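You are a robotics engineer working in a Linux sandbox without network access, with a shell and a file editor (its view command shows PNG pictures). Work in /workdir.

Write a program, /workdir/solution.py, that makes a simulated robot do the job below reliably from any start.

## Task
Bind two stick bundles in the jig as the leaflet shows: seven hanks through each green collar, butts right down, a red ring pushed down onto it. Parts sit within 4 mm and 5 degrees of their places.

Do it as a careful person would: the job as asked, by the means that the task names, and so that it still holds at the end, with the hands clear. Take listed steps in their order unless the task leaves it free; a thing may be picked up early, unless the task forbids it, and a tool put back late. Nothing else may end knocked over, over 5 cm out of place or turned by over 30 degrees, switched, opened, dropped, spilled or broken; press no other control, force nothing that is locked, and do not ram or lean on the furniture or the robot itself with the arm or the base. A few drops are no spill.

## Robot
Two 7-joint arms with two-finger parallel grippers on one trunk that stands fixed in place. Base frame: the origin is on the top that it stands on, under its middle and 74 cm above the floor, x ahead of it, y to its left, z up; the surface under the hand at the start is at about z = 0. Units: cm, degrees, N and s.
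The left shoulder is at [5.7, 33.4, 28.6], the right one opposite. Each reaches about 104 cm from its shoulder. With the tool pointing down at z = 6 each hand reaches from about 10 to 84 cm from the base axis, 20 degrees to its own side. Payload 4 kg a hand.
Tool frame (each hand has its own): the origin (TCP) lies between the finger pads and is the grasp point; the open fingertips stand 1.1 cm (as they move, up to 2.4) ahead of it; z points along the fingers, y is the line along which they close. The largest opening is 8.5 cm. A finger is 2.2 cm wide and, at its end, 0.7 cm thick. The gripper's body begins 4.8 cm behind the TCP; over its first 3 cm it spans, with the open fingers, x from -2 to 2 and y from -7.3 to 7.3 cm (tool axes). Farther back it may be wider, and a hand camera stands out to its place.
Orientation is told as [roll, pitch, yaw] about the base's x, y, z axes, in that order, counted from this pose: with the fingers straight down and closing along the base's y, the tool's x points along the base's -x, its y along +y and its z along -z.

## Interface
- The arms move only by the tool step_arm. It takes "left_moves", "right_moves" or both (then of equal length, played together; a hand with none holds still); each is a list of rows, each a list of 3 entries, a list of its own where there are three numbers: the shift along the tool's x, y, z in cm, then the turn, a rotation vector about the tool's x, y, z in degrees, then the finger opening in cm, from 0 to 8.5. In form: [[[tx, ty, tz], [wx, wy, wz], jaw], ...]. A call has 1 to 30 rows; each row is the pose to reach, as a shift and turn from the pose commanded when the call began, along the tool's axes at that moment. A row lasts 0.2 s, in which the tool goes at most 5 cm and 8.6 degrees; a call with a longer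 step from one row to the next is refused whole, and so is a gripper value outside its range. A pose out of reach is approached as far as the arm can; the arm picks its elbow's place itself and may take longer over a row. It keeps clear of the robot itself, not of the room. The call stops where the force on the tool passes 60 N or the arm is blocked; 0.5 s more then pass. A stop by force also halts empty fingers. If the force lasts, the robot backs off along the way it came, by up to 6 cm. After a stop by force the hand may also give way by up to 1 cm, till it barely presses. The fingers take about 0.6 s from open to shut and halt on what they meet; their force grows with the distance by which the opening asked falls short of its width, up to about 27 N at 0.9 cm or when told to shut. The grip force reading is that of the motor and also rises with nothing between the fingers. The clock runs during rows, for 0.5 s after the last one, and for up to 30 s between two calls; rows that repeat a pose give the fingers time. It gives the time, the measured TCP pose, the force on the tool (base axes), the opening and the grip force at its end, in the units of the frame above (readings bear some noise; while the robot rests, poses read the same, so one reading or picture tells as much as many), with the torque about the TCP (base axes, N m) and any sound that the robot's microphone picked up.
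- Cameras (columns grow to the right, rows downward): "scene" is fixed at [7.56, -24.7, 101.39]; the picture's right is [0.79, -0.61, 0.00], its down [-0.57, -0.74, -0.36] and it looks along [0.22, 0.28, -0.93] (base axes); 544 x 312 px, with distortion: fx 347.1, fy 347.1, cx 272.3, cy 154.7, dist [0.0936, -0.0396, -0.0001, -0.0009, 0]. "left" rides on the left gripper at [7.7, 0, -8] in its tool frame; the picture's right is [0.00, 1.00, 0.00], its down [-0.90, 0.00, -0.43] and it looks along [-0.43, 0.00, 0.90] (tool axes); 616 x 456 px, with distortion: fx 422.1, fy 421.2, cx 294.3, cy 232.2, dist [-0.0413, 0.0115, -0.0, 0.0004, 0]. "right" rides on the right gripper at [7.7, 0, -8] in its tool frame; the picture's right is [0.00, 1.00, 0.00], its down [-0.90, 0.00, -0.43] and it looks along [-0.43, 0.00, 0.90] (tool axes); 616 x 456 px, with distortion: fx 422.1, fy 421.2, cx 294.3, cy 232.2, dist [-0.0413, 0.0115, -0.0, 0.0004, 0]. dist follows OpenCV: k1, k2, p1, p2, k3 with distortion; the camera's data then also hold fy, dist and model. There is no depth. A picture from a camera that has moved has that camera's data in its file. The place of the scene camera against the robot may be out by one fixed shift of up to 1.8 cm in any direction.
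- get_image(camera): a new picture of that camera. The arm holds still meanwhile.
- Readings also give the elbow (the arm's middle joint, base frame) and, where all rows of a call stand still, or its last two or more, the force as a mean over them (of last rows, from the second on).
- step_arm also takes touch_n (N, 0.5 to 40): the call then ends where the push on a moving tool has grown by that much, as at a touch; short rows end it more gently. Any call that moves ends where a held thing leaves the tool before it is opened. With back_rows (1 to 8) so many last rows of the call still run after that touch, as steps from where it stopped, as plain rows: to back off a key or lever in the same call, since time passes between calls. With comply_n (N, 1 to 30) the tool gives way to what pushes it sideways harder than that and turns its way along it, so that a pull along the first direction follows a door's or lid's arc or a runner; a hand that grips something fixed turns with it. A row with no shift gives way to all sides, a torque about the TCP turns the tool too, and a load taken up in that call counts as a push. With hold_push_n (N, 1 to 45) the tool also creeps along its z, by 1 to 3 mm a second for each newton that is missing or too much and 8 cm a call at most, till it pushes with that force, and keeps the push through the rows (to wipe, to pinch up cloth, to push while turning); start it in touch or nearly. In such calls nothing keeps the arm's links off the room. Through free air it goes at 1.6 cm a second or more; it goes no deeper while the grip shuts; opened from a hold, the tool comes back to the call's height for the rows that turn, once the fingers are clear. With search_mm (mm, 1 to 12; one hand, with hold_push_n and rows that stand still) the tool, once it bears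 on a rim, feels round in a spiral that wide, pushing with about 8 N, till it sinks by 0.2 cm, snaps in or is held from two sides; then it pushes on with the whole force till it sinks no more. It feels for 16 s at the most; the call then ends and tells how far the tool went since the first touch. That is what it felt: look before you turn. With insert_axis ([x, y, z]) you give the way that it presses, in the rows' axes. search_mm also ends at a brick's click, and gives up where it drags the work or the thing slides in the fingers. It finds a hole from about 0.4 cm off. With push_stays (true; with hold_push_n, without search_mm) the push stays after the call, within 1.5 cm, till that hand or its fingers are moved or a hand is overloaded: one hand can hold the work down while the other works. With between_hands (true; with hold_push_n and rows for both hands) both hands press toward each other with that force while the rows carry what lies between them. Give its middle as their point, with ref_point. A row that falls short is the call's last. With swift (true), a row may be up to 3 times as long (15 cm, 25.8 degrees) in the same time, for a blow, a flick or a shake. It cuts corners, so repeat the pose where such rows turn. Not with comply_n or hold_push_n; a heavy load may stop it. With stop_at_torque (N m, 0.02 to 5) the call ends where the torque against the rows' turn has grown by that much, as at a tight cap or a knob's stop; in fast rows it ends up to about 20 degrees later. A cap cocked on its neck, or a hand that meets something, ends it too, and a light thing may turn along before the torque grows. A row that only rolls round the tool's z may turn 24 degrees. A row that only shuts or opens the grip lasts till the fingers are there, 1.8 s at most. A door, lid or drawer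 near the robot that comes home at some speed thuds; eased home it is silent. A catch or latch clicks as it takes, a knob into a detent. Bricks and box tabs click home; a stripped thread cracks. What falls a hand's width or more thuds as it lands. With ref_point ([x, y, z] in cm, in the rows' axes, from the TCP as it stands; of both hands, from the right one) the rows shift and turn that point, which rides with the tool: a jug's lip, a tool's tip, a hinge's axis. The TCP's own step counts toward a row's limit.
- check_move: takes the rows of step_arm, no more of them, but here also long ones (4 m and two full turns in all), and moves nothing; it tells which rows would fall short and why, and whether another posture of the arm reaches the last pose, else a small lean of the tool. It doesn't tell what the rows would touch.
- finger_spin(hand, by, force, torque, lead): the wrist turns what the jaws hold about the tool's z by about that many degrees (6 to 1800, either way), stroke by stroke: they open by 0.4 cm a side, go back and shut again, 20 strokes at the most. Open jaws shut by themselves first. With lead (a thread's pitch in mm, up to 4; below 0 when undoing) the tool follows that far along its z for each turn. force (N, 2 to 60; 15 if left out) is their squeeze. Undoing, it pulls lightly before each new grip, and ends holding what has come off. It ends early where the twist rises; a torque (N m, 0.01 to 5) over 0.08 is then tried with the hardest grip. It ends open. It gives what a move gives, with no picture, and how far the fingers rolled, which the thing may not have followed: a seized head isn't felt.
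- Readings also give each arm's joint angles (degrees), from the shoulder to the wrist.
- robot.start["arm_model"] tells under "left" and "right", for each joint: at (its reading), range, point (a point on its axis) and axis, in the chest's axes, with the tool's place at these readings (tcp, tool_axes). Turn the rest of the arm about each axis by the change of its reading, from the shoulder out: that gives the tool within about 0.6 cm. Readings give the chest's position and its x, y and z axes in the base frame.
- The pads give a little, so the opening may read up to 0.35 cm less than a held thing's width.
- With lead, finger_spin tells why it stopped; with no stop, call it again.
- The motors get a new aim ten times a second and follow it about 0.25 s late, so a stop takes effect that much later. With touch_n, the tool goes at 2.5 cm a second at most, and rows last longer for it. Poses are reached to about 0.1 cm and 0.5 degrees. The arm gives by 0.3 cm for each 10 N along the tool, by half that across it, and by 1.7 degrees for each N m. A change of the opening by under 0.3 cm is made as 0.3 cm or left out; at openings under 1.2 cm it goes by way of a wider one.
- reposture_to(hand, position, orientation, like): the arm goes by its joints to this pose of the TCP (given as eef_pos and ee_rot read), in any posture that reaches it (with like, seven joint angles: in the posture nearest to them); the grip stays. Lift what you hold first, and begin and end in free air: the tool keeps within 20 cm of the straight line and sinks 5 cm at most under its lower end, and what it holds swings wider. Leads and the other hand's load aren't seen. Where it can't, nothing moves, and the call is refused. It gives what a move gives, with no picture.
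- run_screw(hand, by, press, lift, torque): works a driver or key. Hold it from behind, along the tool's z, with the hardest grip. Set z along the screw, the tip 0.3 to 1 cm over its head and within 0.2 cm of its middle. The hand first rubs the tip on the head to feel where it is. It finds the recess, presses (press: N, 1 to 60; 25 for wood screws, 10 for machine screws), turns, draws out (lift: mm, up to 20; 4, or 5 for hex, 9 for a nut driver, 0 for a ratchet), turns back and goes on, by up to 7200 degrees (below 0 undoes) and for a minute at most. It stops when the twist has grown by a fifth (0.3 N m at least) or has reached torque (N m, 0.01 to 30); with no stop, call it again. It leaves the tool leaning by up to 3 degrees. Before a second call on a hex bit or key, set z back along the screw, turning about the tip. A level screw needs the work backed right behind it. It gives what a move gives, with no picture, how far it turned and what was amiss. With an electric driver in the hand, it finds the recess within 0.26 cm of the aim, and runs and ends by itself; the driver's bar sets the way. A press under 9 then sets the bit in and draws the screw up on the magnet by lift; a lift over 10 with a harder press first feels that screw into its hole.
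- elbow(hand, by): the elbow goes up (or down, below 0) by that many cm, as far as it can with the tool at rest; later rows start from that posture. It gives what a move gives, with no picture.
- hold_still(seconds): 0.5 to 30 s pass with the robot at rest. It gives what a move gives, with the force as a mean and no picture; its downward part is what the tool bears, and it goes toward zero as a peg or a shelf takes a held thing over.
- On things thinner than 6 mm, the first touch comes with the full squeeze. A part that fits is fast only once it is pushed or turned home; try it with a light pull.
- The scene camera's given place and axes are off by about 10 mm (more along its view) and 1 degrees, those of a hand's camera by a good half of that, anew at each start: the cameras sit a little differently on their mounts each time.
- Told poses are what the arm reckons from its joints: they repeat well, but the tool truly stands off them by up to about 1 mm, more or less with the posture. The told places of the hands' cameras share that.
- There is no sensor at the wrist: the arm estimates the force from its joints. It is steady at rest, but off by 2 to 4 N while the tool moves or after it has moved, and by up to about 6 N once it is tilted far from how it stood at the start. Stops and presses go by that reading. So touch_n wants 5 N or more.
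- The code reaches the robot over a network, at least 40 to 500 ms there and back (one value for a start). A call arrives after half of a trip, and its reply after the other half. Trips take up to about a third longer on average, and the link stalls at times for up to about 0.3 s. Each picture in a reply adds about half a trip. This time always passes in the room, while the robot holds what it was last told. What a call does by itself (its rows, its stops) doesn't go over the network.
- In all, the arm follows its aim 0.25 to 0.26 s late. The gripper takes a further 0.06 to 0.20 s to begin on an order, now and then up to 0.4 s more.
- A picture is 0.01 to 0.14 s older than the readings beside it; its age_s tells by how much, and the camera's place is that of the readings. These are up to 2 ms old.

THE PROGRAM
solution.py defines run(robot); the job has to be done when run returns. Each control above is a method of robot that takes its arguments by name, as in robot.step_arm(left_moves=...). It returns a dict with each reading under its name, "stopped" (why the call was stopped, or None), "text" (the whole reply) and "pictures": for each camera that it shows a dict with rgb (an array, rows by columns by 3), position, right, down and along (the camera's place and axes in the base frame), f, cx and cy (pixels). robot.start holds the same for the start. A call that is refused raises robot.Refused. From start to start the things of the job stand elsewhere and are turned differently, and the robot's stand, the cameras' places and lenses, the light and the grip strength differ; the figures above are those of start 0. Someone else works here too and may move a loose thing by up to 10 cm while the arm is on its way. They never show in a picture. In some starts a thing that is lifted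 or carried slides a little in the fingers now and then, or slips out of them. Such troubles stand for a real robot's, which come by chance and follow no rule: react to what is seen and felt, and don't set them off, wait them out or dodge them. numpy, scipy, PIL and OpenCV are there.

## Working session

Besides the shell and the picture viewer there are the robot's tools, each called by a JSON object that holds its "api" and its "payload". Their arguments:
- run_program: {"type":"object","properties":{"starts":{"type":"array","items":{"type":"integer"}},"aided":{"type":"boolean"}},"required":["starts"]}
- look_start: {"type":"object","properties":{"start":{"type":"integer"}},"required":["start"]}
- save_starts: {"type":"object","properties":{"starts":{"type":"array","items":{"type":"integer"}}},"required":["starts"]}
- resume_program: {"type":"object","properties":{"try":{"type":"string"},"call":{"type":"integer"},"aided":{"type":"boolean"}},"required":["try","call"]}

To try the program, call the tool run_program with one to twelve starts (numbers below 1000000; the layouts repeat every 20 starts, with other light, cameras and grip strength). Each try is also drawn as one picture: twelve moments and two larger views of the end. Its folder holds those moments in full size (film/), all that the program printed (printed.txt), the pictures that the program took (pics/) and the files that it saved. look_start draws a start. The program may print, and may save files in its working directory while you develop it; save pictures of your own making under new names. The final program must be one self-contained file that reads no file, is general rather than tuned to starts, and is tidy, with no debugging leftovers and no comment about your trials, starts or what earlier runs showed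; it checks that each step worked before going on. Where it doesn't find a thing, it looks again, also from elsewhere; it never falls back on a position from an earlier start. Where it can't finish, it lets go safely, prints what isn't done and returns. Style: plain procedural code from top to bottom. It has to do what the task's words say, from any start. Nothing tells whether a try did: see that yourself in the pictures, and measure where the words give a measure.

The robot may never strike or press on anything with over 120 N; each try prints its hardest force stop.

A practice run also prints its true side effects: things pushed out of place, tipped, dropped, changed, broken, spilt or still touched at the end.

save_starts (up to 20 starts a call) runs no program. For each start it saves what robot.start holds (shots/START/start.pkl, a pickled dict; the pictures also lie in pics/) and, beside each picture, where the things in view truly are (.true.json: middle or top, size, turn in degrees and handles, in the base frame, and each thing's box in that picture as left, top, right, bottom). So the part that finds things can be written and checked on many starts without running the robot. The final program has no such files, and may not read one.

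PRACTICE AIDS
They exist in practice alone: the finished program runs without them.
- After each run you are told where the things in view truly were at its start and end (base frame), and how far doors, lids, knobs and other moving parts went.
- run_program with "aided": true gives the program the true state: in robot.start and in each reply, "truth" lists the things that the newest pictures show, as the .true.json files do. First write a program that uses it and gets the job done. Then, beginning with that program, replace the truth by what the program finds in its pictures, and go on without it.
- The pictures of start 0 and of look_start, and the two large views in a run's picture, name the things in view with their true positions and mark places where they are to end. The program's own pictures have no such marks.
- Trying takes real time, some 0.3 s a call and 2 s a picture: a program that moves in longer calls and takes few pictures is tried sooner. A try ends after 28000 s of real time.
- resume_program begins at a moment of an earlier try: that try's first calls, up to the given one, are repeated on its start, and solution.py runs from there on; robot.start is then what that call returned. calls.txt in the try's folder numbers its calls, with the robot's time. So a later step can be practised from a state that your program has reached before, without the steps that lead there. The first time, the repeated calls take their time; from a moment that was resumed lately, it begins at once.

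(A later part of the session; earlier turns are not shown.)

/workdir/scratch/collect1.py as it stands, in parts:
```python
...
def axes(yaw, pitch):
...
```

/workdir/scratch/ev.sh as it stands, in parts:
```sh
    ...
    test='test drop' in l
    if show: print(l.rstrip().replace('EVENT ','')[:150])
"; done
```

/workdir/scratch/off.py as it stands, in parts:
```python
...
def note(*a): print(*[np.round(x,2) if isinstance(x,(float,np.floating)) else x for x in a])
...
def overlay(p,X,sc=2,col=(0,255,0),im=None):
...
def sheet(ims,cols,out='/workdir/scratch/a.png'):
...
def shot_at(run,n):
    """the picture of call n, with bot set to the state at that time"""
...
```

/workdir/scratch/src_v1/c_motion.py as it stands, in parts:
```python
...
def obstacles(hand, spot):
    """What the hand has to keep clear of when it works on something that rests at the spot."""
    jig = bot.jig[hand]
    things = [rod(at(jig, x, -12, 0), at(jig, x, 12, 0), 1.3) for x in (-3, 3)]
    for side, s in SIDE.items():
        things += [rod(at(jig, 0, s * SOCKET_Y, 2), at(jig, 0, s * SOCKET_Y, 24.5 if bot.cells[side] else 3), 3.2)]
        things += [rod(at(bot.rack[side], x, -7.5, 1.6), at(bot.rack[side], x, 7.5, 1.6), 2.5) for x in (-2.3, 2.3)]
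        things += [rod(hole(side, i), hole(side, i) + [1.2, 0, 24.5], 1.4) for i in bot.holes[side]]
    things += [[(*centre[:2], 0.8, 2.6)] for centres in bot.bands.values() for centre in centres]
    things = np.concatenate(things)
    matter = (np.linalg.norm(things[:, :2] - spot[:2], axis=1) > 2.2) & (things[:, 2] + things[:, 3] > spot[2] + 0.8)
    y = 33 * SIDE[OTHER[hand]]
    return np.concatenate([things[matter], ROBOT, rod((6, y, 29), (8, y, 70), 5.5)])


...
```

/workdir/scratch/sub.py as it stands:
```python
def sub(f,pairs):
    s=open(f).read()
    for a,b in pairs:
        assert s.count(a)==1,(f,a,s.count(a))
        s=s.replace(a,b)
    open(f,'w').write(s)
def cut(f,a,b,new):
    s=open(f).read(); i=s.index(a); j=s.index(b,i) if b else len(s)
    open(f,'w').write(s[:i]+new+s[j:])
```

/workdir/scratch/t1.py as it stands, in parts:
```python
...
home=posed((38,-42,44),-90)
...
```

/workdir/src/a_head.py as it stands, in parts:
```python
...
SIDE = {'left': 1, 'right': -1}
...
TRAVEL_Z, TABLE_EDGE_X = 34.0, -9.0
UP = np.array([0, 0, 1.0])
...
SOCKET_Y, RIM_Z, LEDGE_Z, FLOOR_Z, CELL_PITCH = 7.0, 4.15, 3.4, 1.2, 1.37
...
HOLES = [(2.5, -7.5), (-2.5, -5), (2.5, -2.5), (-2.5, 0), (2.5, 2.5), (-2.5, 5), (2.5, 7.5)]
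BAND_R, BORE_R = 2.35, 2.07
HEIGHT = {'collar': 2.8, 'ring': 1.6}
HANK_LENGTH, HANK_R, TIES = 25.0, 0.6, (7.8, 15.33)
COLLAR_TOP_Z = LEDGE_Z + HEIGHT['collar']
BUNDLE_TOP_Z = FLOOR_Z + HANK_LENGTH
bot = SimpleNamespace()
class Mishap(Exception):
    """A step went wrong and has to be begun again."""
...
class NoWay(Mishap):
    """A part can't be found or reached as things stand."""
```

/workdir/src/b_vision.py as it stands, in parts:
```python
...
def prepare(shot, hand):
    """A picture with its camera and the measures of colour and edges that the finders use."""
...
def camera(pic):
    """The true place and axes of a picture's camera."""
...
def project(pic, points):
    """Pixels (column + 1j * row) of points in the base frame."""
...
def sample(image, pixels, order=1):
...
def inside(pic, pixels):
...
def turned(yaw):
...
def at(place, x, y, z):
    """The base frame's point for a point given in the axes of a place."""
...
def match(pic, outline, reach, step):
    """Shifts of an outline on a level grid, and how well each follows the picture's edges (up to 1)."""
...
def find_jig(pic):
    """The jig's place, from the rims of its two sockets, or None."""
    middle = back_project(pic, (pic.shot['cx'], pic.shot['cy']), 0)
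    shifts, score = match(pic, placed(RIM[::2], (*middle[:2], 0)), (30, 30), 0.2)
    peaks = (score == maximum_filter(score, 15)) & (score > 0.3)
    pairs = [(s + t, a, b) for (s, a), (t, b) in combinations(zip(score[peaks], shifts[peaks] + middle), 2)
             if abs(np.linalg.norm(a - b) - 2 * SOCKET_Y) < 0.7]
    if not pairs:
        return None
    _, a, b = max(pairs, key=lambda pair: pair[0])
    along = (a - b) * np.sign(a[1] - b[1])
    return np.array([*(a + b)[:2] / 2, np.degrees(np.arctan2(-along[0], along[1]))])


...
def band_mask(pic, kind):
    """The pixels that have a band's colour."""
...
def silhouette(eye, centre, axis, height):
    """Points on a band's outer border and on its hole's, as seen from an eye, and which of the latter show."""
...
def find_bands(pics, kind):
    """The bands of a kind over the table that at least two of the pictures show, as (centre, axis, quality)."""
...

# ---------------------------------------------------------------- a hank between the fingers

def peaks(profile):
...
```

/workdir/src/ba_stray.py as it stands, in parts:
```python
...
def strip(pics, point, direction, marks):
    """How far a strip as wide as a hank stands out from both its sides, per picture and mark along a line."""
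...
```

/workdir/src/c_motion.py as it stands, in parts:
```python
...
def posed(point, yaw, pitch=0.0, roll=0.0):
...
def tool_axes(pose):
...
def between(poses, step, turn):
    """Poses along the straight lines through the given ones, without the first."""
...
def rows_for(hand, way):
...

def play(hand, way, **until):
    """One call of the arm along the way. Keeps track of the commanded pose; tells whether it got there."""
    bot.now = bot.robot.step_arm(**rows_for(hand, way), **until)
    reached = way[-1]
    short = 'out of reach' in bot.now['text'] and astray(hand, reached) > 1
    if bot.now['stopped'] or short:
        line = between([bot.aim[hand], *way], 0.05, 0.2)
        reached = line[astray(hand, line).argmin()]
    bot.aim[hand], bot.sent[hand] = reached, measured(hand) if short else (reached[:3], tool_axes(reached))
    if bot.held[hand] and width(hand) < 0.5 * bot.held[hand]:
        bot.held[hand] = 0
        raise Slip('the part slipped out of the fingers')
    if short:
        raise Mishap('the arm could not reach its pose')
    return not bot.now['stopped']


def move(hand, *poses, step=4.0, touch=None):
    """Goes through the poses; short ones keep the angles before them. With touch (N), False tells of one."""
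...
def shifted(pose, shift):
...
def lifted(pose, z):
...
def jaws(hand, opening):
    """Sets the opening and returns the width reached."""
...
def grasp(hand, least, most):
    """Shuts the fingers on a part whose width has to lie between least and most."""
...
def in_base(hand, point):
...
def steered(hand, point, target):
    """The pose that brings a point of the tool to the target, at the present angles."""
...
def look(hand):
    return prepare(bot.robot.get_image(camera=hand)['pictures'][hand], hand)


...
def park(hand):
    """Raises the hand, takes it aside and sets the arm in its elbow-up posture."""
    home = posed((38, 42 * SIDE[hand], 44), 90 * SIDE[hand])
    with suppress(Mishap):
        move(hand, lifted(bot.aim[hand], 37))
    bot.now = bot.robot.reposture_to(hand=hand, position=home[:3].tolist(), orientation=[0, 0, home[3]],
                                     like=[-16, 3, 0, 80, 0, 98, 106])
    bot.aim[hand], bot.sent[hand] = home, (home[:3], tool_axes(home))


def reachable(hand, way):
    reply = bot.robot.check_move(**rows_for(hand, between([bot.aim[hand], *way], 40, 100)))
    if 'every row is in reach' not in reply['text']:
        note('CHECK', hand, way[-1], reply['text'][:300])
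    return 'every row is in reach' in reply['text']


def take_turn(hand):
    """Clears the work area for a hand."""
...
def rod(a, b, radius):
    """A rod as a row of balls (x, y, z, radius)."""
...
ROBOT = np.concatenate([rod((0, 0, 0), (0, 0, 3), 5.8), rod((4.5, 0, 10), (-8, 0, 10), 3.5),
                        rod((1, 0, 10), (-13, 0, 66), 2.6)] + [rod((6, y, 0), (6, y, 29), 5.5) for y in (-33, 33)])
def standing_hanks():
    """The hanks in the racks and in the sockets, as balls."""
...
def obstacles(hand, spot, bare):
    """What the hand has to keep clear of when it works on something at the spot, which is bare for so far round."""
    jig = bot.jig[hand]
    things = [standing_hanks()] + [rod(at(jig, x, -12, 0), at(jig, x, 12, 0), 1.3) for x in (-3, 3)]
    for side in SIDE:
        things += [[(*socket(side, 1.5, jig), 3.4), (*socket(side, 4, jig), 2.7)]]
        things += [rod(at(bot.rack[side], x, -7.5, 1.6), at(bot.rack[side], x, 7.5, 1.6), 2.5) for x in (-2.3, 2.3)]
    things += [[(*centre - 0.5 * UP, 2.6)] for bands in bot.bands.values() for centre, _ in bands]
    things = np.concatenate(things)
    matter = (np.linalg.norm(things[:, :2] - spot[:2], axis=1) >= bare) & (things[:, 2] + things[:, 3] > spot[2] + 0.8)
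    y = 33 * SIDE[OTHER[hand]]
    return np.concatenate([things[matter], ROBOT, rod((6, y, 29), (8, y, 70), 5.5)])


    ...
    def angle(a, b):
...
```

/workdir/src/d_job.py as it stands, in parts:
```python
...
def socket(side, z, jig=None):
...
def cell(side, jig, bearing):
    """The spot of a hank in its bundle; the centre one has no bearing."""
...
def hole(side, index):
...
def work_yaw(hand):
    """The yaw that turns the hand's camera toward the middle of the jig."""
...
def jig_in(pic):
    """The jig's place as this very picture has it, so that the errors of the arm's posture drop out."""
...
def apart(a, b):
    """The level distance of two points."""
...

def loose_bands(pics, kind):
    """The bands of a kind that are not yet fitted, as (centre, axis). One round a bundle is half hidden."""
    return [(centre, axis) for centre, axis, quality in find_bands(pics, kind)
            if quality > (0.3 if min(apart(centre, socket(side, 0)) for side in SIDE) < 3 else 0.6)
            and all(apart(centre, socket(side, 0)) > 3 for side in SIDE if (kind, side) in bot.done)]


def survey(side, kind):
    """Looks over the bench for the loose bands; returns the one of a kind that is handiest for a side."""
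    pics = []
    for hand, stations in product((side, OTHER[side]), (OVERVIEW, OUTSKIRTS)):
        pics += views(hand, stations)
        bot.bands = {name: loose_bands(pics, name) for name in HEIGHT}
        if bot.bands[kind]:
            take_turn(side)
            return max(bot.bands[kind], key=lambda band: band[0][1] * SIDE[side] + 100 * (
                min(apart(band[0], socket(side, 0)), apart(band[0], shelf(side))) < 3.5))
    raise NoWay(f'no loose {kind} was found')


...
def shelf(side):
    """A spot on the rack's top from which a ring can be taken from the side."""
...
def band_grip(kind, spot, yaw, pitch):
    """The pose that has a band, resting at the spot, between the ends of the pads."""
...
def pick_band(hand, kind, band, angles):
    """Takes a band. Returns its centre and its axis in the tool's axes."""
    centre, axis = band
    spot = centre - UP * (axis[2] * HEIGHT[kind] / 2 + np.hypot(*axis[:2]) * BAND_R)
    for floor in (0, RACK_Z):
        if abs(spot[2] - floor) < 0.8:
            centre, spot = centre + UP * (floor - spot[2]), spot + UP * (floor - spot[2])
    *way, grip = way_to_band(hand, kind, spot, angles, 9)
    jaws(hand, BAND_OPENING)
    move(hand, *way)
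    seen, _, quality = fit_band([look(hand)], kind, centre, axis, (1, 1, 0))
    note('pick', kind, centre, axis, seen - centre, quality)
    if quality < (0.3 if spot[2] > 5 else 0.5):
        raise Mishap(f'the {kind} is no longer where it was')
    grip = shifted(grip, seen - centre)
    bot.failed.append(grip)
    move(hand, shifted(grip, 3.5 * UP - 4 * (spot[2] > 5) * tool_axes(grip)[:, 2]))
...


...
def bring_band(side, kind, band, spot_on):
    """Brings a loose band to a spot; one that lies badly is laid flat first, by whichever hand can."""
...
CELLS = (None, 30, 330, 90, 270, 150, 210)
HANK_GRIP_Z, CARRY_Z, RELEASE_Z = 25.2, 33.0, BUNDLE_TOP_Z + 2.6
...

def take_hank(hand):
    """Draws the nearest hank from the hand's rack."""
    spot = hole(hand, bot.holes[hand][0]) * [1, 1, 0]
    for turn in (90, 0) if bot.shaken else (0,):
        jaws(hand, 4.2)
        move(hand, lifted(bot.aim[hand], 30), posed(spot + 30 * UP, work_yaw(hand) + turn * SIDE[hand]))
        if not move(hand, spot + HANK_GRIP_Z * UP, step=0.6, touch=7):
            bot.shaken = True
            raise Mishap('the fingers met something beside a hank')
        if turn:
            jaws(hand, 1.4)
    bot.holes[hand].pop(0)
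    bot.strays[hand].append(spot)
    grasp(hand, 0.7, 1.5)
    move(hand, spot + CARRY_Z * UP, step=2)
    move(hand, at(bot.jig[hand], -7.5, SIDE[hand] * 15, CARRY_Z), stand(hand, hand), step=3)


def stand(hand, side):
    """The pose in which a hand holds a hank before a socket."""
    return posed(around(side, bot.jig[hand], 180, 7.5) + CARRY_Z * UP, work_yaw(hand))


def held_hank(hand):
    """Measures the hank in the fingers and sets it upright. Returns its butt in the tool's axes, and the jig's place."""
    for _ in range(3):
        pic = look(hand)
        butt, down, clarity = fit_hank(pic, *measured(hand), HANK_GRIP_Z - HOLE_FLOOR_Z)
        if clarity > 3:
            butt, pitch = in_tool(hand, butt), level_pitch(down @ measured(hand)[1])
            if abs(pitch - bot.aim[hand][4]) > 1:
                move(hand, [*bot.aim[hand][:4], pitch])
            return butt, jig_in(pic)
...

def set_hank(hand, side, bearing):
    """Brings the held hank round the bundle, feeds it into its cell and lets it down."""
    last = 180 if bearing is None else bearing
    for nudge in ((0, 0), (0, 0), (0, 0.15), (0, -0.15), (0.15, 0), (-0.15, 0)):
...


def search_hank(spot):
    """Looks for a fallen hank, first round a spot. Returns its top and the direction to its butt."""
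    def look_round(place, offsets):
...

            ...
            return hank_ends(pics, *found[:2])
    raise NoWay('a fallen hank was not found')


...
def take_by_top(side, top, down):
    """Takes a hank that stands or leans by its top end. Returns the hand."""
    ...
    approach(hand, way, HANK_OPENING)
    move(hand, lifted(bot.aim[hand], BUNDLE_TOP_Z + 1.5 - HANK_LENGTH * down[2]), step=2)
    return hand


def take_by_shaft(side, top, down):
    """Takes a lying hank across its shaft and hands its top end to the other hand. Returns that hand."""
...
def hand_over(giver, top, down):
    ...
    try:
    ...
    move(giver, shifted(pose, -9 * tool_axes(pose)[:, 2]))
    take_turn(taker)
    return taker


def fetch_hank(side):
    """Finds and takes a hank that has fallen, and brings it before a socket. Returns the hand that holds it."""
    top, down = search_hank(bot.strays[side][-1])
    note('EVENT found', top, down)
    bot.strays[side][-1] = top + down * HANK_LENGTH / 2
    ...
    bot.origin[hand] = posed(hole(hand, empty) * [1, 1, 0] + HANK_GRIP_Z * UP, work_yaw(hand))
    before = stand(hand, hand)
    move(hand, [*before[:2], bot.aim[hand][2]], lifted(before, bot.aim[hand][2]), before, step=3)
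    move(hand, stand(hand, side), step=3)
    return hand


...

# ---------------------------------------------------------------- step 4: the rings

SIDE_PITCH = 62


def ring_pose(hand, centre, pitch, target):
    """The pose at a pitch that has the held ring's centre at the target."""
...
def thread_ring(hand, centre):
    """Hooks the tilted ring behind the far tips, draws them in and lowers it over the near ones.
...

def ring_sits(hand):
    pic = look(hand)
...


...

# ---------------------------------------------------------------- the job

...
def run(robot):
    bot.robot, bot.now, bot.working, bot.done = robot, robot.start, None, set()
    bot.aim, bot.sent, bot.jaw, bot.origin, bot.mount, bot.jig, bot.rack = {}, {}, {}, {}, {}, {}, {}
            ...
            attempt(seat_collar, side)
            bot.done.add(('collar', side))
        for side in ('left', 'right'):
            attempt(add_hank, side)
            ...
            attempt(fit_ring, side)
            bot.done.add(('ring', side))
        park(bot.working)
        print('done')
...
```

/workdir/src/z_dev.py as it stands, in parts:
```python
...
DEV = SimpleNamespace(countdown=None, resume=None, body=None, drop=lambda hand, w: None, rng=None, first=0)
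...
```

View /workdir/scratch/a.png

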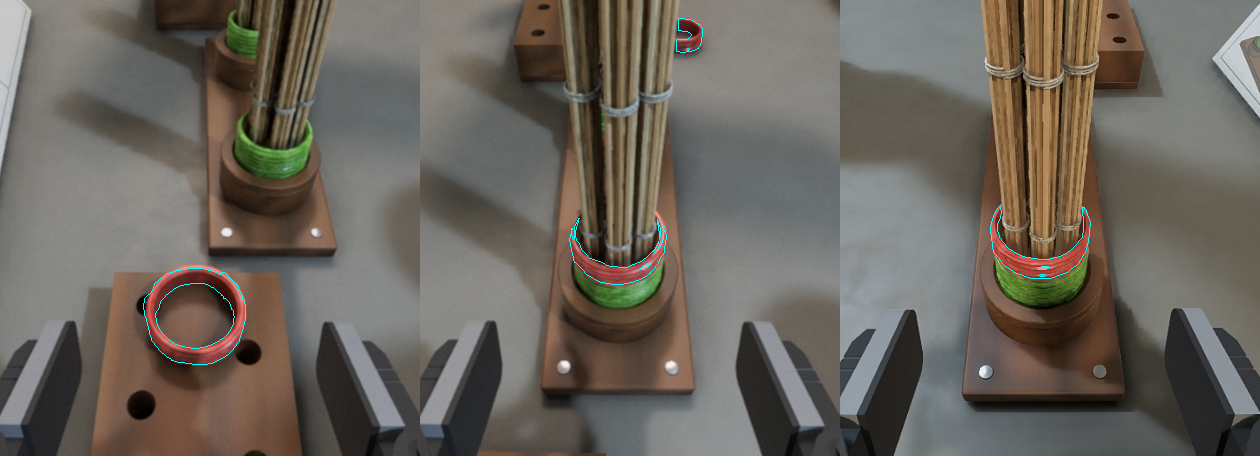

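```bash
cd /workdir; python3 - <<'E'
exec(open('/workdir/scratch/sub.py').read())
C,D,B='/workdir/src/c_motion.py','/workdir/src/d_job.py','/workdir/src/b_vision.py'
sub(C,[("""def play(hand, way, **until):
""",'''def order(control, **arguments):
    try:
        return getattr(bot.robot, control)(**arguments)
    except bot.robot.Refused as refusal:
        raise Mishap(f'{control} was refused: {refusal}') from refusal


def play(hand, way, **until):
'''),
("bot.robot.step_arm(**rows_for(hand, way), **until)","order('step_arm', **rows_for(hand, way), **until)"),
("prepare(bot.robot.get_image(camera=hand)['pictures'][hand], hand)","prepare(order('get_image', camera=hand)['pictures'][hand], hand)"),
("""bot.robot.reposture_to(hand=hand, position=home[:3].tolist(), orientation=[0, 0, home[3]],
                                     like=""","""order('reposture_to', hand=hand, position=home[:3].tolist(), orientation=[0, 0, home[3]],
                    like="""),
("bot.robot.check_move(**rows_for","order('check_move', **rows_for"),
('''    """What the hand has to keep clear of when it works on something at the spot, which is bare for so far round."""''',
 '''    """What the hand has to keep clear of when it works at a spot; low things don't count for a bare way round it."""'''),
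("things = [standing_hanks()] + [rod(at(jig, x, -12, 0)","things = [rod(at(jig, x, -12, 0)"),
("np.concatenate([things[matter], ROBOT,","np.concatenate([things[matter], standing_hanks(), ROBOT,"),
])
sub(B,[("""# ---------------------------------------------------------------- a hank between the fingers
""",'''def ring_height(pic, middle):
    """The height of the lower edge of a ring round the bundle that stands at middle, or None."""
    toward = np.angle(complex(*(camera(pic)[0] - middle)[:2])) + np.linspace(-0.8, 0.8, 17)
    zs = np.arange(RIM_Z, BUNDLE_TOP_Z + 4, 0.1)
    x, y = middle[0] + BAND_R * np.cos(toward), middle[1] + BAND_R * np.sin(toward)
    pixels = project(pic, np.stack(np.broadcast_arrays(x, y, zs[:, None]), -1))
    red = (sample(band_mask(pic, 'ring'), pixels, 0) * inside(pic, pixels)).mean(1)
    edge = np.correlate(red, np.repeat([-1, 1], 12) / 12)
    note('ring height', zs[edge.argmax() + 12], edge.max())
    return zs[edge.argmax() + 12] if edge.max() > 0.5 else None


# ---------------------------------------------------------------- a hank between the fingers
''')])
cut(D,"def loose_bands","def survey",'''def loose_bands(pics, kind):
    """The bands of a kind, as (centre, axis), but for those at a socket that has its collar."""
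    return [(centre, axis) for centre, axis, quality in find_bands(pics, kind)
            if quality > 0.55 and all(apart(centre, socket(side, 0)) > 3 for side in bot.collars)]


''')
sub(D,[("""    if quality < (0.3 if spot[2] > 5 else 0.5):
""","""    if quality < 0.15 or apart(seen, centre) > 1.5:
""")])
cut(D,"def take_hank","def stand",'''def take_hank(hand):
    """Draws the nearest hank from the hand's rack. Once a hank has fallen, it is first set straight in its hole."""
    spot = hole(hand, bot.holes[hand][0]) * [1, 1, 0]
    for turn in (90, 0) if bot.shaken else (0,):
        jaws(hand, 4.2)
        move(hand, lifted(bot.aim[hand], 30), posed(spot + 30 * UP, work_yaw(hand) + turn * SIDE[hand]))
        if not move(hand, spot + HANK_GRIP_Z * UP, step=0.6, touch=7):
            bot.shaken = True
            raise Mishap('the fingers met something beside a hank')
        if turn:
            jaws(hand, 1.4)
    bot.holes[hand].pop(0)
    bot.strays[hand].append(spot)
    grasp(hand, 0.7, 1.5)
    move(hand, spot + CARRY_Z * UP, step=2)


def carry_hank(hand, side):
    """Takes an upright hank out between the standing ones and holds it before a socket."""
    start, goal = bot.aim[hand], stand(hand, side)
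    standing = KDTree(np.vstack([standing_hanks(), ROBOT[:1]])[:, :2])

    def cost(way):
        points = between([start, *way], 0.5, 90)[:, :2]
        return len(points) / 20 + (np.maximum(3 - standing.query(points)[0], 0) ** 2).sum()

    steps = [shifted(start, turned(heading)[:, 0] * length) for heading in range(0, 360, 30) for length in (0, 4, 8)]
    move(hand, *min(([step, np.r_[goal[0], step[1] + aside, goal[2:]], goal] for step in steps for aside in (0, -5, 5)),
                    key=cost), step=3)


''')
sub(D,[("""    move(hand, lifted(bot.aim[hand], BUNDLE_TOP_Z + 1.5 - HANK_LENGTH * down[2]), step=2)
""","""    upright = posed((top + HANK_LENGTH * down) * [1, 1, 0] + CARRY_Z * UP, bot.aim[hand][3])
    move(hand, shifted(bot.aim[hand], 3.5 * UP), upright, step=2)
"""),
("""    take_turn(taker)
    return taker
""","""    take_turn(taker)
    before = stand(taker, taker)
    move(taker, [*before[:2], grip[2]], lifted(before, grip[2]), before, step=3)
    return taker
"""),
('''    """Finds and takes a hank that has fallen, and brings it before a socket. Returns the hand that holds it."""
    top, down = search_hank(bot.strays[side][-1])
''','''    """Finds and takes a hank that has fallen, and holds it upright. Returns the hand."""
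    top, down = search_hank(bot.strays[side][-1])
'''),
("""    before = stand(hand, hand)
    move(hand, [*before[:2], bot.aim[hand][2]], lifted(before, bot.aim[hand][2]), before, step=3)
    move(hand, stand(hand, side), step=3)
    return hand
""","    return hand\n"),
("""    set_hank(hand, side, bearing)
    bot.strays[side].pop()
""","""    carry_hank(hand, side)
    set_hank(hand, side, bearing)
    bot.strays[side].pop()
"""),
])
cut(D,"def ring_sits","# ---------------------------------------------------------------- the job",'''def ring_on_bundle(hand, z):
    """Looks at the hand's bundle from the side, at a height. Returns the height of a ring round it, or None."""
    pose = band_grip('ring', socket(hand, z), *ring_angles(hand, 30))
    pose = shifted(pose, -12 * tool_axes(pose)[:, 2])
    if apart(pose, bot.aim[hand]) > 12 or abs(pose - bot.aim[hand])[3:].max() > 10:
        move(hand, lifted(bot.aim[hand], TRAVEL_Z), lifted(pose, TRAVEL_Z))
    with suppress(Mishap):
        move(hand, pose)
    pic = look(hand)
    return ring_height(pic, socket(hand, 0, jig_in(pic)))


def take_ring(side):
    """Takes a loose ring from the side, by way of the rack's top. Returns its centre in the tool's axes."""
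    band = survey(side, 'ring')
    if apart(band[0], shelf(side)) > 2 or band[1][2] < 1:
        bring_band(side, 'ring', band, lambda jig: shelf(side))
        band = (shelf(side) + UP * HEIGHT['ring'] / 2, UP)
    return pick_band(side, 'ring', band, [ring_angles(side, turn) for turn in (0, 10, 20)])[0]


def fit_ring(side):
    """Puts a ring over a bundle, unless one is round it already, and pushes it down onto the collar."""
    half, angles, jig = HEIGHT['ring'] / 2, ring_angles(side, 30), bot.jig[side]
    jaws(side, 8.5)
    height = ring_on_bundle(side, 17)
    if height is None:
        centre = take_ring(side)
    else:
        centre = pick_band(side, 'ring', (socket(side, max(height, COLLAR_TOP_Z + 0.3) + half), UP), [angles])[0]
    bot.origin[side] = band_grip('ring', shelf(side), *ring_angles(side, 10))
    if height is None or height > BUNDLE_TOP_Z - 4:
        above = band_grip('ring', socket(side, BUNDLE_TOP_Z + 1.5), *angles)
        move(side, lifted(bot.aim[side], TRAVEL_Z), lifted(above, TRAVEL_Z), above)
        centre, jig = thread_ring(side, centre)
    seat = socket(side, COLLAR_TOP_Z + half, jig)
    if move(side, steered(side, centre, seat + UP), step=0.7, touch=12):
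        move(side, steered(side, centre, seat - 0.8 * UP), step=0.1, touch=10)
    note('ring down', in_base(side, centre) - seat, bot.now['stopped'] is not None)
    jaws(side, 8.5)
    height = ring_on_bundle(side, COLLAR_TOP_Z)
    if height is None or height > COLLAR_TOP_Z + 0.6:
        raise Mishap('the ring does not rest on the collar')


''')
sub(D,[("""SIDE_PITCH = 62


""",'''def ring_angles(hand, turn):
    """The yaw and pitch of a hand that comes from its own side, turned by so much to come from the front."""
    return work_yaw(hand) - SIDE[hand] * turn, 62


'''),
("            bot.done.add(('collar', side))\n","            bot.collars.append(side)\n"),
("            bot.done.add(('ring', side))\n",""),
("bot.working, bot.done = robot, robot.start, None, set()","bot.working, bot.collars = robot, robot.start, None, []"),
])
E
cat > scratch/t2.py <<'E'
exec(open('/workdir/scratch/off.py').read())
for n in (953,992,1044,1029):
    p=shot_at('019_start118',n)
    ring_height(p,socket(p.hand,0,jig_in(p)))
E
python3 scratch/t2.py
```

```text
refine [ 0.01 -0.12] 196 0.52
ring height 5.35 0.0
refine [-0.02 -0.06] 173 0.45
ring height 6.45 0.94
refine [ 0.   -0.04] 181 0.53
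ring height 6.65 0.93
refine [-0.   -0.05] 189 0.6
ring height 12.75 0.03
```

```bash
cd /workdir; python3 - <<'E'
exec(open('/workdir/scratch/sub.py').read())
C,D,B='/workdir/src/c_motion.py','/workdir/src/d_job.py','/workdir/src/b_vision.py'
sub(B,[("    return zs[edge.argmax() + 12] if edge.max() > 0.5 else None","    return zs[edge.argmax() + 12] - BAND_BEVEL if edge.max() > 0.5 else None")])
sub('/workdir/src/a_head.py',[("BAND_R, BORE_R = 2.35, 2.07","BAND_R, BORE_R, BAND_BEVEL = 2.35, 2.07, 0.3")])
sub(D,[("    raise NoWay('a fallen hank was not found')\n","    return None\n"),
('''Returns its top and the direction to its butt."""''','''Returns its top and the direction to its butt, or None."""''')])
cut(D,"def fetch_hank","# ---------------------------------------------------------------- step 4",'''def take_fallen(side, top, down):
    """Takes a hank that has fallen and holds it upright. Returns the hand."""
    if down[2] < -0.64:
        with suppress(NoWay):
            hand = take_by_top(side, top, down)
    if not any(bot.held.values()):
        hand = take_by_shaft(side, top, down)
    empty = min(set(range(len(HOLES))) - set(bot.holes[hand]), default=0)
    bot.origin[hand] = posed(hole(hand, empty) * [1, 1, 0] + HANK_GRIP_Z * UP, work_yaw(hand))
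    return hand


def add_hank(side):
    """Adds a hank to a bundle: a fallen one if it can be had, else the next from the rack."""
    hand, strays = side, bot.strays[side]
    free = [bearing for bearing in CELLS if bearing not in bot.cells[side]]
    if strays:
        bot.shaken = True
        found = search_hank(strays[-1])
        note('EVENT found', found)
        top, down = found or (strays[-1] * [1, 1, 0] + BUNDLE_TOP_Z * UP, -UP)
        butt = top + HANK_LENGTH * down
        if apart(butt, socket(side, 0)) < BORE_R and down[2] < -0.98 and top[2] < BUNDLE_TOP_Z + 1:
            bot.cells[side].append(min(free, key=lambda bearing: apart(butt, cell(side, bot.jig[side], bearing))))
            strays.pop()
            return
        if found:
            strays[-1] = (top + butt) / 2
            with suppress(NoWay):
                hand = take_fallen(side, top, down)
    if not bot.held[hand]:
        if not bot.holes[side]:
            raise NoWay('a fallen hank could not be ' + ('reached' if found else 'found'))
        take_turn(side)
        take_hank(side)
    bearing = free[0] if hand == side or free[0] is None else free[-1]
    carry_hank(hand, side)
    set_hank(hand, side, bearing)
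    strays.pop()
    bot.cells[side].append(bearing)


''')
E
cat > src/zz_test.py <<'E'
def test_drop(hand, w):
    caller = [f.name for f in traceback.extract_stack()]
    if caller[-3] == 'take_hank':
        return DEV.rng.choice([1, 2, 3, 4, 5, 6, 7, 8, 9, 10, 11, 12, 14, 16, 20, 24, 28, 35]) if DEV.rng.random() < 0.2 else None
    if caller[-3] == 'pick_band' and DEV.rng.random() < 0.35:
        return DEV.rng.integers(1, 22)
DEV.drop = test_drop
E
./build.sh; cp src/zz_test.py scratch/zz_drop_all.py
```

```text
(no output)
```

{"api": "run_program", "payload": {"starts": [119,120,121,122], "aided": true}}

```text
start 119: the program ran to its end; ended at 2754 s after 1925 calls; force stops 0; side effects: none; picture: runs/020_start119/film.png
truly, at the start (base frame, cm): palm stick hank middle [42.6, 34.5, 13.3], turned -90.0 degrees; palm stick hank middle [42.6, 29.5, 13.3], turned -90.0 degrees; palm stick hank middle [42.6, 24.5, 13.3], turned -90.0 degrees; palm stick hank middle [42.6, 19.5, 13.3], turned -90.0 degrees; palm stick hank middle [37.6, 32.0, 13.3], turned -90.0 degrees; palm stick hank middle [37.6, 27.0, 13.3], turned -90.0 degrees; palm stick hank middle [37.6, 22.0, 13.3], turned -90.0 degrees; green raffia collar middle [24.4, 16.9, 1.4], turned 82.0 degrees; red raffia ring middle [16.8, 24.3, 0.8], turned -130.0 degrees; palm stick hank middle [42.6, -17.5, 13.3], turned -90.0 degrees; palm stick hank middle [42.6, -22.5, 13.3], turned -90.0 degrees; palm stick hank middle [42.6, -27.5, 13.3], turned -90.0 degrees; palm stick hank middle [42.6, -32.5, 13.3], turned -90.0 degrees; palm stick hank middle [37.6, -20.0, 13.3], turned -90.0 degrees; palm stick hank middle [37.6, -25.0, 13.3], turned -90.0 degrees; palm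 stick hank middle [37.6, -30.0, 13.3], turned -90.0 degrees
truly, at the end (base frame, cm): palm stick hank middle [33.3, 8.7, 13.7], turned -120.0 degrees; palm stick hank middle [34.6, 9.4, 13.7], turned -90.0 degrees; palm stick hank middle [36.0, 8.9, 13.7], turned 60.0 degrees; palm stick hank middle [34.8, 8.1, 13.7], turned -89.0 degrees; palm stick hank middle [33.3, 7.2, 13.7], turned -87.0 degrees; palm stick hank middle [34.4, 6.6, 13.7], turned 180.0 degrees; palm stick hank middle [35.7, 7.3, 13.7], turned -84.0 degrees; green raffia collar middle [34.5, 8.0, 4.8], turned 79.0 degrees; red raffia ring middle [16.8, 24.3, 0.8], turned -130.0 degrees; palm stick hank middle [34.5, -6.0, 13.7], turned -90.0 degrees; palm stick hank middle [35.8, -6.7, 13.7], turned -90.0 degrees; palm stick hank middle [34.5, -7.3, 13.7], turned -90.0 degrees; palm stick hank middle [33.3, -6.7, 13.7], turned -90.0 degrees; palm stick hank middle [35.8, -5.3, 13.7], turned -90.0 degrees; palm stick hank middle [34.6, -4.6, 13.7], turned -90.0 degrees; palm stick hank middle [33.4, -5.3, 13.7], turned -90.0 degrees
Not done: the fingers did not close on the part

start 120: the program ran to its end; ended at 1867 s after 894 calls; force stops 0; side effects: none; picture: runs/020_start120/film.png
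truly, at the start (base frame, cm): palm stick hank middle [37.6, 24.5, 13.3], turned -90.0 degrees; palm stick hank middle [37.6, 19.5, 13.3], turned -90.0 degrees; palm stick hank middle [37.6, 14.5, 13.3], turned -90.0 degrees; palm stick hank middle [37.6, 9.5, 13.3], turned -90.0 degrees; palm stick hank middle [32.6, 22.0, 13.3], turned -90.0 degrees; palm stick hank middle [32.6, 17.0, 13.3], turned -90.0 degrees; palm stick hank middle [32.6, 12.0, 13.3], turned -90.0 degrees; green raffia collar middle [12.1, -1.6, 1.4], turned 6.0 degrees; red raffia ring middle [22.7, 25.0, 0.8], turned -13.0 degrees; palm stick hank middle [37.6, -27.5, 13.3], turned -90.0 degrees; palm stick hank middle [37.6, -32.5, 13.3], turned -90.0 degrees; palm stick hank middle [37.6, -37.5, 13.3], turned -90.0 degrees; palm stick hank middle [37.6, -42.5, 13.3], turned -90.0 degrees; palm stick hank middle [32.6, -30.0, 13.3], turned -90.0 degrees; palm stick hank middle [32.6, -35.0, 13.3], turned -90.0 degrees; palm stick hank middle [32.6, -40.0, 13.3], turned -90.0 degrees
truly, at the end (base frame, cm): palm stick hank middle [27.8, -0.6, 13.7], turned -117.0 degrees; palm stick hank middle [29.2, 0.2, 13.7], turned -83.0 degrees; palm stick hank middle [30.7, -1.5, 13.7], turned -95.0 degrees; palm stick hank middle [29.6, -1.9, 13.7], turned -92.0 degrees; palm stick hank middle [28.6, -2.6, 13.7], turned -94.0 degrees; palm stick hank middle [29.6, -3.2, 13.7], turned -94.0 degrees; palm stick hank middle [30.7, -2.6, 13.7], turned -94.0 degrees; green raffia collar middle [29.5, -1.9, 5.0], turned -46.0 degrees; red raffia ring middle [30.0, -2.7, 13.4], turned -74.0 degrees; palm stick hank middle [29.5, -16.0, 13.7], turned -90.0 degrees; palm stick hank middle [30.8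, -16.7, 13.7], turned -90.0 degrees; palm stick hank middle [29.6, -17.3, 13.7], turned -90.0 degrees; palm stick hank middle [28.2, -16.7, 13.7], turned -90.0 degrees; palm stick hank middle [30.7, -15.3, 13.7], turned -89.0 degrees; palm stick hank middle [29.5, -14.5, 13.7], turned -90.0 degrees; palm stick hank middle [28.3, -15.3, 13.7], turned -180.0 degrees
Not done: the ring would not go over the bundle

start 121: the program ran to its end; ended at 1278 s after 563 calls; force stops 0; side effects: none; picture: runs/020_start121/film.png
truly, at the start (base frame, cm): palm stick hank middle [42.6, 34.5, 13.3], turned -90.0 degrees; palm stick hank middle [42.6, 29.5, 13.3], turned -90.0 degrees; palm stick hank middle [42.6, 24.5, 13.3], turned -90.0 degrees; palm stick hank middle [42.6, 19.5, 13.3], turned -90.0 degrees; palm stick hank middle [37.6, 32.0, 13.3], turned -90.0 degrees; palm stick hank middle [37.6, 27.0, 13.3], turned -90.0 degrees; palm stick hank middle [37.6, 22.0, 13.3], turned -90.0 degrees; green raffia collar middle [20.1, 14.8, 1.4], turned 90.0 degrees; red raffia ring middle [22.8, 25.9, 0.8], turned -108.0 degrees; palm stick hank middle [42.6, -17.5, 13.3], turned -90.0 degrees; palm stick hank middle [42.6, -22.5, 13.3], turned -90.0 degrees; palm stick hank middle [42.6, -27.5, 13.3], turned -90.0 degrees; palm stick hank middle [42.6, -32.5, 13.3], turned -90.0 degrees; palm stick hank middle [37.6, -20.0, 13.3], turned -90.0 degrees; palm stick hank middle [37.6, -25.0, 13.3], turned -90.0 degrees; palm stick hank middle [37.6, -30.0, 13.3], turned -90.0 degrees
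truly, at the end (base frame, cm): palm stick hank middle [33.4, 8.7, 13.7], turned 0.0 degrees; palm stick hank middle [34.5, 9.3, 13.7], turned -91.0 degrees; palm stick hank middle [35.7, 8.7, 13.7], turned -90.0 degrees; palm stick hank middle [34.5, 8.0, 13.7], turned -90.0 degrees; palm stick hank middle [33.4, 7.4, 13.7], turned -1.0 degrees; palm stick hank middle [34.5, 6.7, 13.7], turned -88.0 degrees; palm stick hank middle [35.6, 7.3, 13.7], turned -90.0 degrees; green raffia collar middle [34.5, 7.9, 4.8], turned 90.0 degrees; red raffia ring middle [34.4, 8.1, 7.0], turned -4.0 degrees; palm stick hank middle [34.7, -6.2, 13.7], turned -90.0 degrees; palm stick hank middle [35.8, -6.7, 13.7], turned -90.0 degrees; palm stick hank middle [34.5, -7.4, 13.7], turned -90.0 degrees; palm stick hank middle [33.3, -6.7, 13.7], turned -90.0 degrees; palm stick hank middle [35.8, -5.3, 13.7], turned -90.0 degrees; palm stick hank middle [34.6, -5.0, 13.7], turned -90.0 degrees; palm stick hank middle [33.6, -5.6, 13.7], turned -90.0 degrees
done

start 122: the program ran to its end; ended at 1111 s after 503 calls; force stops 0; side effects: none; picture: runs/020_start122/film.png
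truly, at the start (base frame, cm): palm stick hank middle [42.6, 34.5, 13.3], turned -90.0 degrees; palm stick hank middle [42.6, 29.5, 13.3], turned -90.0 degrees; palm stick hank middle [42.6, 24.5, 13.3], turned -90.0 degrees; palm stick hank middle [42.6, 19.5, 13.3], turned -90.0 degrees; palm stick hank middle [37.6, 32.0, 13.3], turned -90.0 degrees; palm stick hank middle [37.6, 27.0, 13.3], turned -90.0 degrees; palm stick hank middle [37.6, 22.0, 13.3], turned -90.0 degrees; green raffia collar middle [19.1, 17.2, 1.4], turned -4.0 degrees; red raffia ring middle [17.0, 32.1, 0.8], turned 118.0 degrees; palm stick hank middle [42.6, -17.5, 13.3], turned -90.0 degrees; palm stick hank middle [42.6, -22.5, 13.3], turned -90.0 degrees; palm stick hank middle [42.6, -27.5, 13.3], turned -90.0 degrees; palm stick hank middle [42.6, -32.5, 13.3], turned -90.0 degrees; palm stick hank middle [37.6, -20.0, 13.3], turned -90.0 degrees; palm stick hank middle [37.6, -25.0, 13.3], turned -90.0 degrees; palm stick hank middle [37.6, -30.0, 13.3], turned -90.0 degrees
truly, at the end (base frame, cm): palm stick hank middle [33.5, 8.7, 13.7], turned -90.0 degrees; palm stick hank middle [34.5, 9.4, 13.7], turned -90.0 degrees; palm stick hank middle [35.7, 8.7, 13.7], turned -89.0 degrees; palm stick hank middle [34.5, 8.1, 13.7], turned -90.0 degrees; palm stick hank middle [33.5, 7.5, 13.7], turned -90.0 degrees; palm stick hank middle [34.5, 6.9, 13.7], turned -90.0 degrees; palm stick hank middle [35.7, 7.4, 13.7], turned -89.0 degrees; green raffia collar middle [34.5, 8.1, 4.8], turned 36.0 degrees; red raffia ring middle [34.5, 8.1, 7.0], turned 164.0 degrees; palm stick hank middle [34.5, -6.0, 13.7], turned -90.0 degrees; palm stick hank middle [35.6, -6.6, 13.7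], turned -90.0 degrees; palm stick hank middle [34.5, -7.3, 13.7], turned 120.0 degrees; palm stick hank middle [33.3, -6.7, 13.7], turned -90.0 degrees; palm stick hank middle [35.7, -5.3, 13.7], turned -90.0 degrees; palm stick hank middle [34.5, -4.7, 13.7], turned -90.0 degrees; palm stick hank middle [33.3, -5.3, 13.7], turned -90.0 degrees
done
```

```bash
cd /workdir; sed -i "s/print(l.rstrip().replace('EVENT ','')\[:150\])/print(re.sub(r' +',' ',l.rstrip().replace('EVENT ','').replace('array','').replace('MISHAP','!').replace(',',''))[:130])/; s/elif w\[1\]=='ring' and w\[2\]!='down': show=.*/elif w[1]=='ring': show=w[2]=='down' and abs(n[3])>.3 or w[2]=='height' and n[2]>.2 and abs(n[1]-6.5)>.4/" scratch/ev.sh; sh scratch/ev.sh 020 | cut -c1-130 | awk '/^==/{c=0} {c++; if (c<48) print}'
```

```text
== 020_start119 Not done: the fingers did not close on the part
 203.1 collar [-0.06 -0.13 0. ] 0.52
 410.3 hank in right 210 [-0.1 0.02 24.49] [0.02 0.07 6.71] False [-0.3 0.3 0.5]
 466.0 test drop left [27.1 15.27 32.96]
 519.2 found (([7.08 3.95 0.54]) ([0.87 0.5 0.01]))
 574.3 hank [ 0.06 0.79 0.2 -0.08] [-0.15 0.01 -0.01] [36.91 27.98 22.77]
 609.9 hank [-0.3 0.66 -0.12 0.1 ] [-0.02 0. -0. ] [28.43 24.71 32.52]
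 609.9 test drop left [30.15 6.46 33.67]
 666.9 found (([48.38 -2.48 1.81]) ([-1. 0.05 0.01]))
 756.6 hank [-0.32 1.43 -0.1 0.02] [-0.16 0.01 -0.01] [27.07 28.03 34.8 ]
 793.7 hank [-0.27 1.22 -0.1 0.02] [-0.21 0.01 -0. ] [27.56 35.75 37.07]
 796.8 test drop left [33.3 6.93 32.92]
 946.7 found (([39.54 44.61 24.96]) ([-0.1 0.62 -0.78]))
 957.2 ! add_hank left the fingers did not close on the part
1102.2 found (([37.08 43.76 25.15]) ([-0.17 0.63 -0.76]))
1112.5 ! add_hank left the fingers did not close on the part
1268.0 found None
1294.5 hank [-0.33 1.63 -0.06 0.12] [-0.2 0.01 -0.01] [32.13 23.05 37.83]
1303.7 hank in left 150 [-0.33 0.12 26.03] [-0.02 -0.04 4.6 ] False [-2.2 0.6 0.2]
1306.5 hank [ 0.65 1.33 -0.1 0.12] [-0.19 0.01 -0. ] [30.23 30.87 37.89]
1316.3 hank in left 150 [ 0.65 0.12 25.73] [-0. -0.03 4.88] False [0.6 0.6 1.0]
1319.0 hank [1.6 1.15 0.14 0.26] [-0.11 0.01 -0. ] [27.93 26.84 21.13]
1328.0 hank in left 150 [ 1.6 0.26 25.55] [-0.03 -0.02 5.03] False [1.1 -0.4 1.7]
1330.6 hank [2.64 0.99 0.12 0.28] [-0.05 0. -0. ] [24.44 17.9 22.41]
1339.8 hank in left 150 [ 2.64 0.28 25.39] [0.15 0.02 5.15] False [2.6 0.8 0.6]
1342.6 hank [3.69 0.73 0.08 0.42] [ 0.11 -0.01 0. ] [14.71 26.59 23.67]
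1351.5 hank in left 150 [ 3.69 0.42 25.13] [0.09 0.08 5.23] False [-0.2 -0.4 2.3]
1354.4 hank [5.22 0.53 0.12 0.52] [-0.13 0.01 -0. ] [ 7.66 27.78 26.79]
1363.5 hank in left 150 [ 5.22 0.52 24.93] [-0.07 -0.03 5.18] False [-1.1 -0.5 1.0]
1366.3 ! add_hank left a hank would not go into its cell
1435.6 found (([48.28 53.62 3.14]) ([-0.32 -0.94 0.09]))
1501.0 ASTRAY right 1.02
1642.3 found (([39.94 42.64 28.09]) ([-0.1 0.61 -0.78]))
1651.9 ! add_hank left the fingers did not close on the part
1801.4 found (([40.05 42.71 28.81]) ([-0.11 0.6 -0.79]))
1811.7 ! add_hank left the fingers did not close on the part
1962.0 found (([37.78 41.68 28.2 ]) ([-0.17 0.63 -0.76]))
1971.7 ! add_hank left the fingers did not close on the part
2128.4 found None
2128.4 ! add_hank left a fallen hank could not be found
2279.8 found None
2279.8 ! add_hank left a fallen hank could not be found
2428.1 found (([37.38 43.04 26.12]) ([-0.17 0.64 -0.75]))
2438.2 ! add_hank left the fingers did not close on the part
2581.7 found (([37.44 43.38 26.8 ]) ([-0.17 0.61 -0.77]))
2592.2 ! add_hank left the fingers did not close on the part
2734.6 found (([37.27 43.18 26.23]) ([-0.17 0.63 -0.76]))
== 020_start120 Not done: the ring would not go over the bundle
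 104.3 pick collar [ 7.24 -11.23 1.54] [0.86 0.25 0.44] [0.15 0.01 0. ] 0.28
 127.1 ! seat_collar right the collar had to be laid flat first
 170.7 pick collar [21.78 -8.67 2.41] [ 0.97 -0.24 0.05] [0.05 0.04 0. ] 0.9
 192.9 ! seat_collar right the collar had to be laid flat first
 505.9 test drop right [21.91 -16.01 33.13]
 556.9 found (([24.24 12.58 0.5 ]) ([-0.08 -1. 0.01]))
 955.2 pick ring [34.5 10.33 4.8 ] [0. 0. 1.] [ 0.08 -0.22 0. ] 0.31
 964.0 held ring [-1.04 -0.06 1.59] 0.72 0.49
 965.8 test drop left [29.57 -1.98 29.54]
 981.6 ring height 13.95 0.35
1039.5 test drop left [29.36 -2.5 34.01]
1060.0 ring height 13.85 0.33
1144.7 thread 0.4 0 False [ 0.21 0.24 -0.85] [0.4 -1.5 -0.4]
1146.1 ASTRAY left 1.2
1154.1 thread 0.4 0 False [ 0.2 0.2 -0.93] [0.6 -0.9 0.2]
1163.2 thread 0.6 0.2 False [ 0.18 0.29 -0.83] [-0.3 -1.0 0.8]
1164.6 ASTRAY left 1.43
1172.7 thread 0.6 -0.2 False [ 0.22 0.46 -0.66] [-1.0 -1.4 0.4]
1181.1 thread 0.7 0 False [ 0.29 0.61 -0.46] [1.2 0.8 -1.3]
1182.6 ! fit_ring left the ring would not go over the bundle
1211.5 ring height 13.75 0.4
1281.9 thread 0.4 0 False [ 0.22 0.29 -0.8 ] [1.4 -1.8 -0.8]
1283.2 ASTRAY left 1.18
1291.3 thread 0.4 0 False [ 0.15 0.18 -0.92] [1.2 -0.6 -0.4]
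1292.7 ASTRAY left 1.29
1301.0 thread 0.6 0.2 False [ 0.22 0.43 -0.69] [-1.7 -2.2 0.4]
1302.3 ASTRAY left 1.68
1309.6 thread 0.6 -0.2 False [ 0.2 0.47 -0. ] [-1.1 -1.2 0.8]
1318.4 thread 0.7 0 False [ 0.28 0.53 -0.71] [-0.1 -2.0 0.5]
1319.8 ! fit_ring left the ring would not go over the bundle
1346.4 ring height 13.45 0.39
1406.6 thread 0.4 0 False [ 0.26 0.34 -0.85] [0.5 0.2 1.4]
1415.0 thread 0.4 0 False [ 0.17 0.23 -0.92] [1.0 -0.4 1.2]
1423.8 thread 0.6 0.2 False [ 0.21 0.36 -0.86] [-0.1 -1.9 0.5]
1425.2 ASTRAY left 1.37
1433.8 thread 0.6 -0.2 False [ 0.29 0.37 -0.86] [0.5 -1.3 -0.1]
1443.0 thread 0.7 0 False [ 0.18 0.38 -0.93] [-0.5 -1.1 0.1]
1444.4 ASTRAY left 1.58
1445.4 ! fit_ring left the ring would not go over the bundle
1472.5 ring height 13.25 0.4
1533.2 thread 0.4 0 False [ 0.16 0.22 -1.02] [-1.2 -1.1 1.8]
1534.6 ASTRAY left 1.29
1542.9 thread 0.4 0 False [ 0.07 0.18 -1.09] [0.1 -1.2 -0.5]
1544.3 ASTRAY left 1.19
1554.0 thread 0.6 0.2 False [ 0.14 0.09 -1.33] [0.0 -1.3 1.0]
1562.9 thread 0.6 -0.2 False [ 0.21 0.2 -1.03] [0.7 -0.6 0.6]
== 020_start121 done
 132.5 test drop right [34.46 -5.58 8.94]
 403.4 hank [-0.31 0.66 -0.04 -0.08] [-0.01 0. -0. ] [21.37 17.3 22.16]
 630.6 ! add_hank left the part slipped out of the fingers
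 691.6 found (([ 26.31 -10.68 0.93]) ([ 0.01 1. -0.01]))
 785.4 test drop left [26.83 16.65 32.98]
 840.6 found (([25.45 -8.47 0.79]) ([ 0.05 1. -0.01]))
 975.4 held ring [ 0.12 -0.08 2.41] 0.45 0.56
 998.3 pick ring [39.38 20.51 4.8 ] [0. 0. 1.] [0.22 0.36 0. ] 0.29
1016.2 thread 0.4 0 False [ 0.25 0.29 -0.77] [-0.3 -1.9 0.8]
1017.8 held ring [-0.41 0.11 1.55] 8.2 0.24
1017.8 ! fit_ring left the ring could not be made out in the fingers
1235.4 pick ring [ 39.46 -18.61 4.8 ] [0. 0. 1.] [ 0.15 -0.32 0. ] 0.2
== 020_start122 done
 219.6 test drop left [34.5 7.47 10.01]
 420.9 test drop right [37.49 -24.76 32.97]
 480.9 found (([ 12.65 -18.47 0.6 ]) ([ 0.67 -0.75 0.02]))
 937.4 pick ring [39.56 20.48 4.8 ] [0. 0. 1.] [0.3 0.52 0. ] 0.27
 951.8 thread 0.4 0 False [-0.14 -0.25 -0.08] [-0.9 3.3 -1.5]
1045.2 held ring [ 0.2 -0.1 2.51] 0.27 0.49
1066.8 pick ring [ 39.62 -18.44 4.8 ] [0. 0. 1.] [ 0.23 -0.31 0. ] 0.31
```

```bash
cd /workdir; cat >> scratch/off.py <<'E'
import re
def pic_before(run,t):
    """number of the last picture before the note at time t, and the numbers of that note"""
    n=None
    for l in open(f'/workdir/runs/{run}/log.txt'):
        m=re.match(r' *#(\d+) pic',l)
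        if m: n=int(m.group(1))
        if l.strip().startswith(str(t)) and 'refine' not in l: return n,[float(x) for x in re.findall(r'-?\d+\.?\d*(?:e-?\d+)?',l)][1:]
E
cat > scratch/t2.py <<'E'
exec(open('/workdir/scratch/off.py').read())
ims=[]
for run,t,held in (('020_start121',998.3,0),('020_start122',937.4,0),('020_start121',1017.8,1),('020_start120',964.0,1),('020_start122',1045.2,1),('020_start121',1235.4,0)):
    n,v=pic_before(run,t); p=shot_at(run,n)
    c=in_base(p.hand,np.array(v[:3])) if held else np.array(v[:3])+v[6:9]
    im=p.shot['rgb'][:,:,::-1].copy(); m=band_mask(p,'ring')
    cs,_=cv2.findContours(m,cv2.RETR_LIST,cv2.CHAIN_APPROX_NONE); cv2.drawContours(im,cs,-1,(255,255,0),1)
    o,i,h=silhouette(camera(p)[0],c,UP,1.6); u=project(p,c); x,y=int(u.real),int(u.imag); r=105 if held else 70
    im=overlay(p,np.concatenate([o,i[h]]),1,(0,255,0),im)
    ims.append(cv2.resize(im[max(y-r,0):y+r,x-r:x+r],(400,400),interpolation=cv2.INTER_CUBIC))
    print(np.median(p.log@np.float32([1,-2,1])), np.percentile(p.red[m>0],[10,50,90]))
sheet(ims,3)
E
python3 scratch/t2.py
```

```text
0.035302877 [0.44 0.59 0.72]
-0.030286789 [0.47 0.59 0.73]
0.04667902 [0.45 0.59 0.76]
-0.0015704632 [0.46 0.57 0.73]
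-0.047646284 [0.53 0.66 0.75]
0.05382228 [0.47 0.6  0.74]
```

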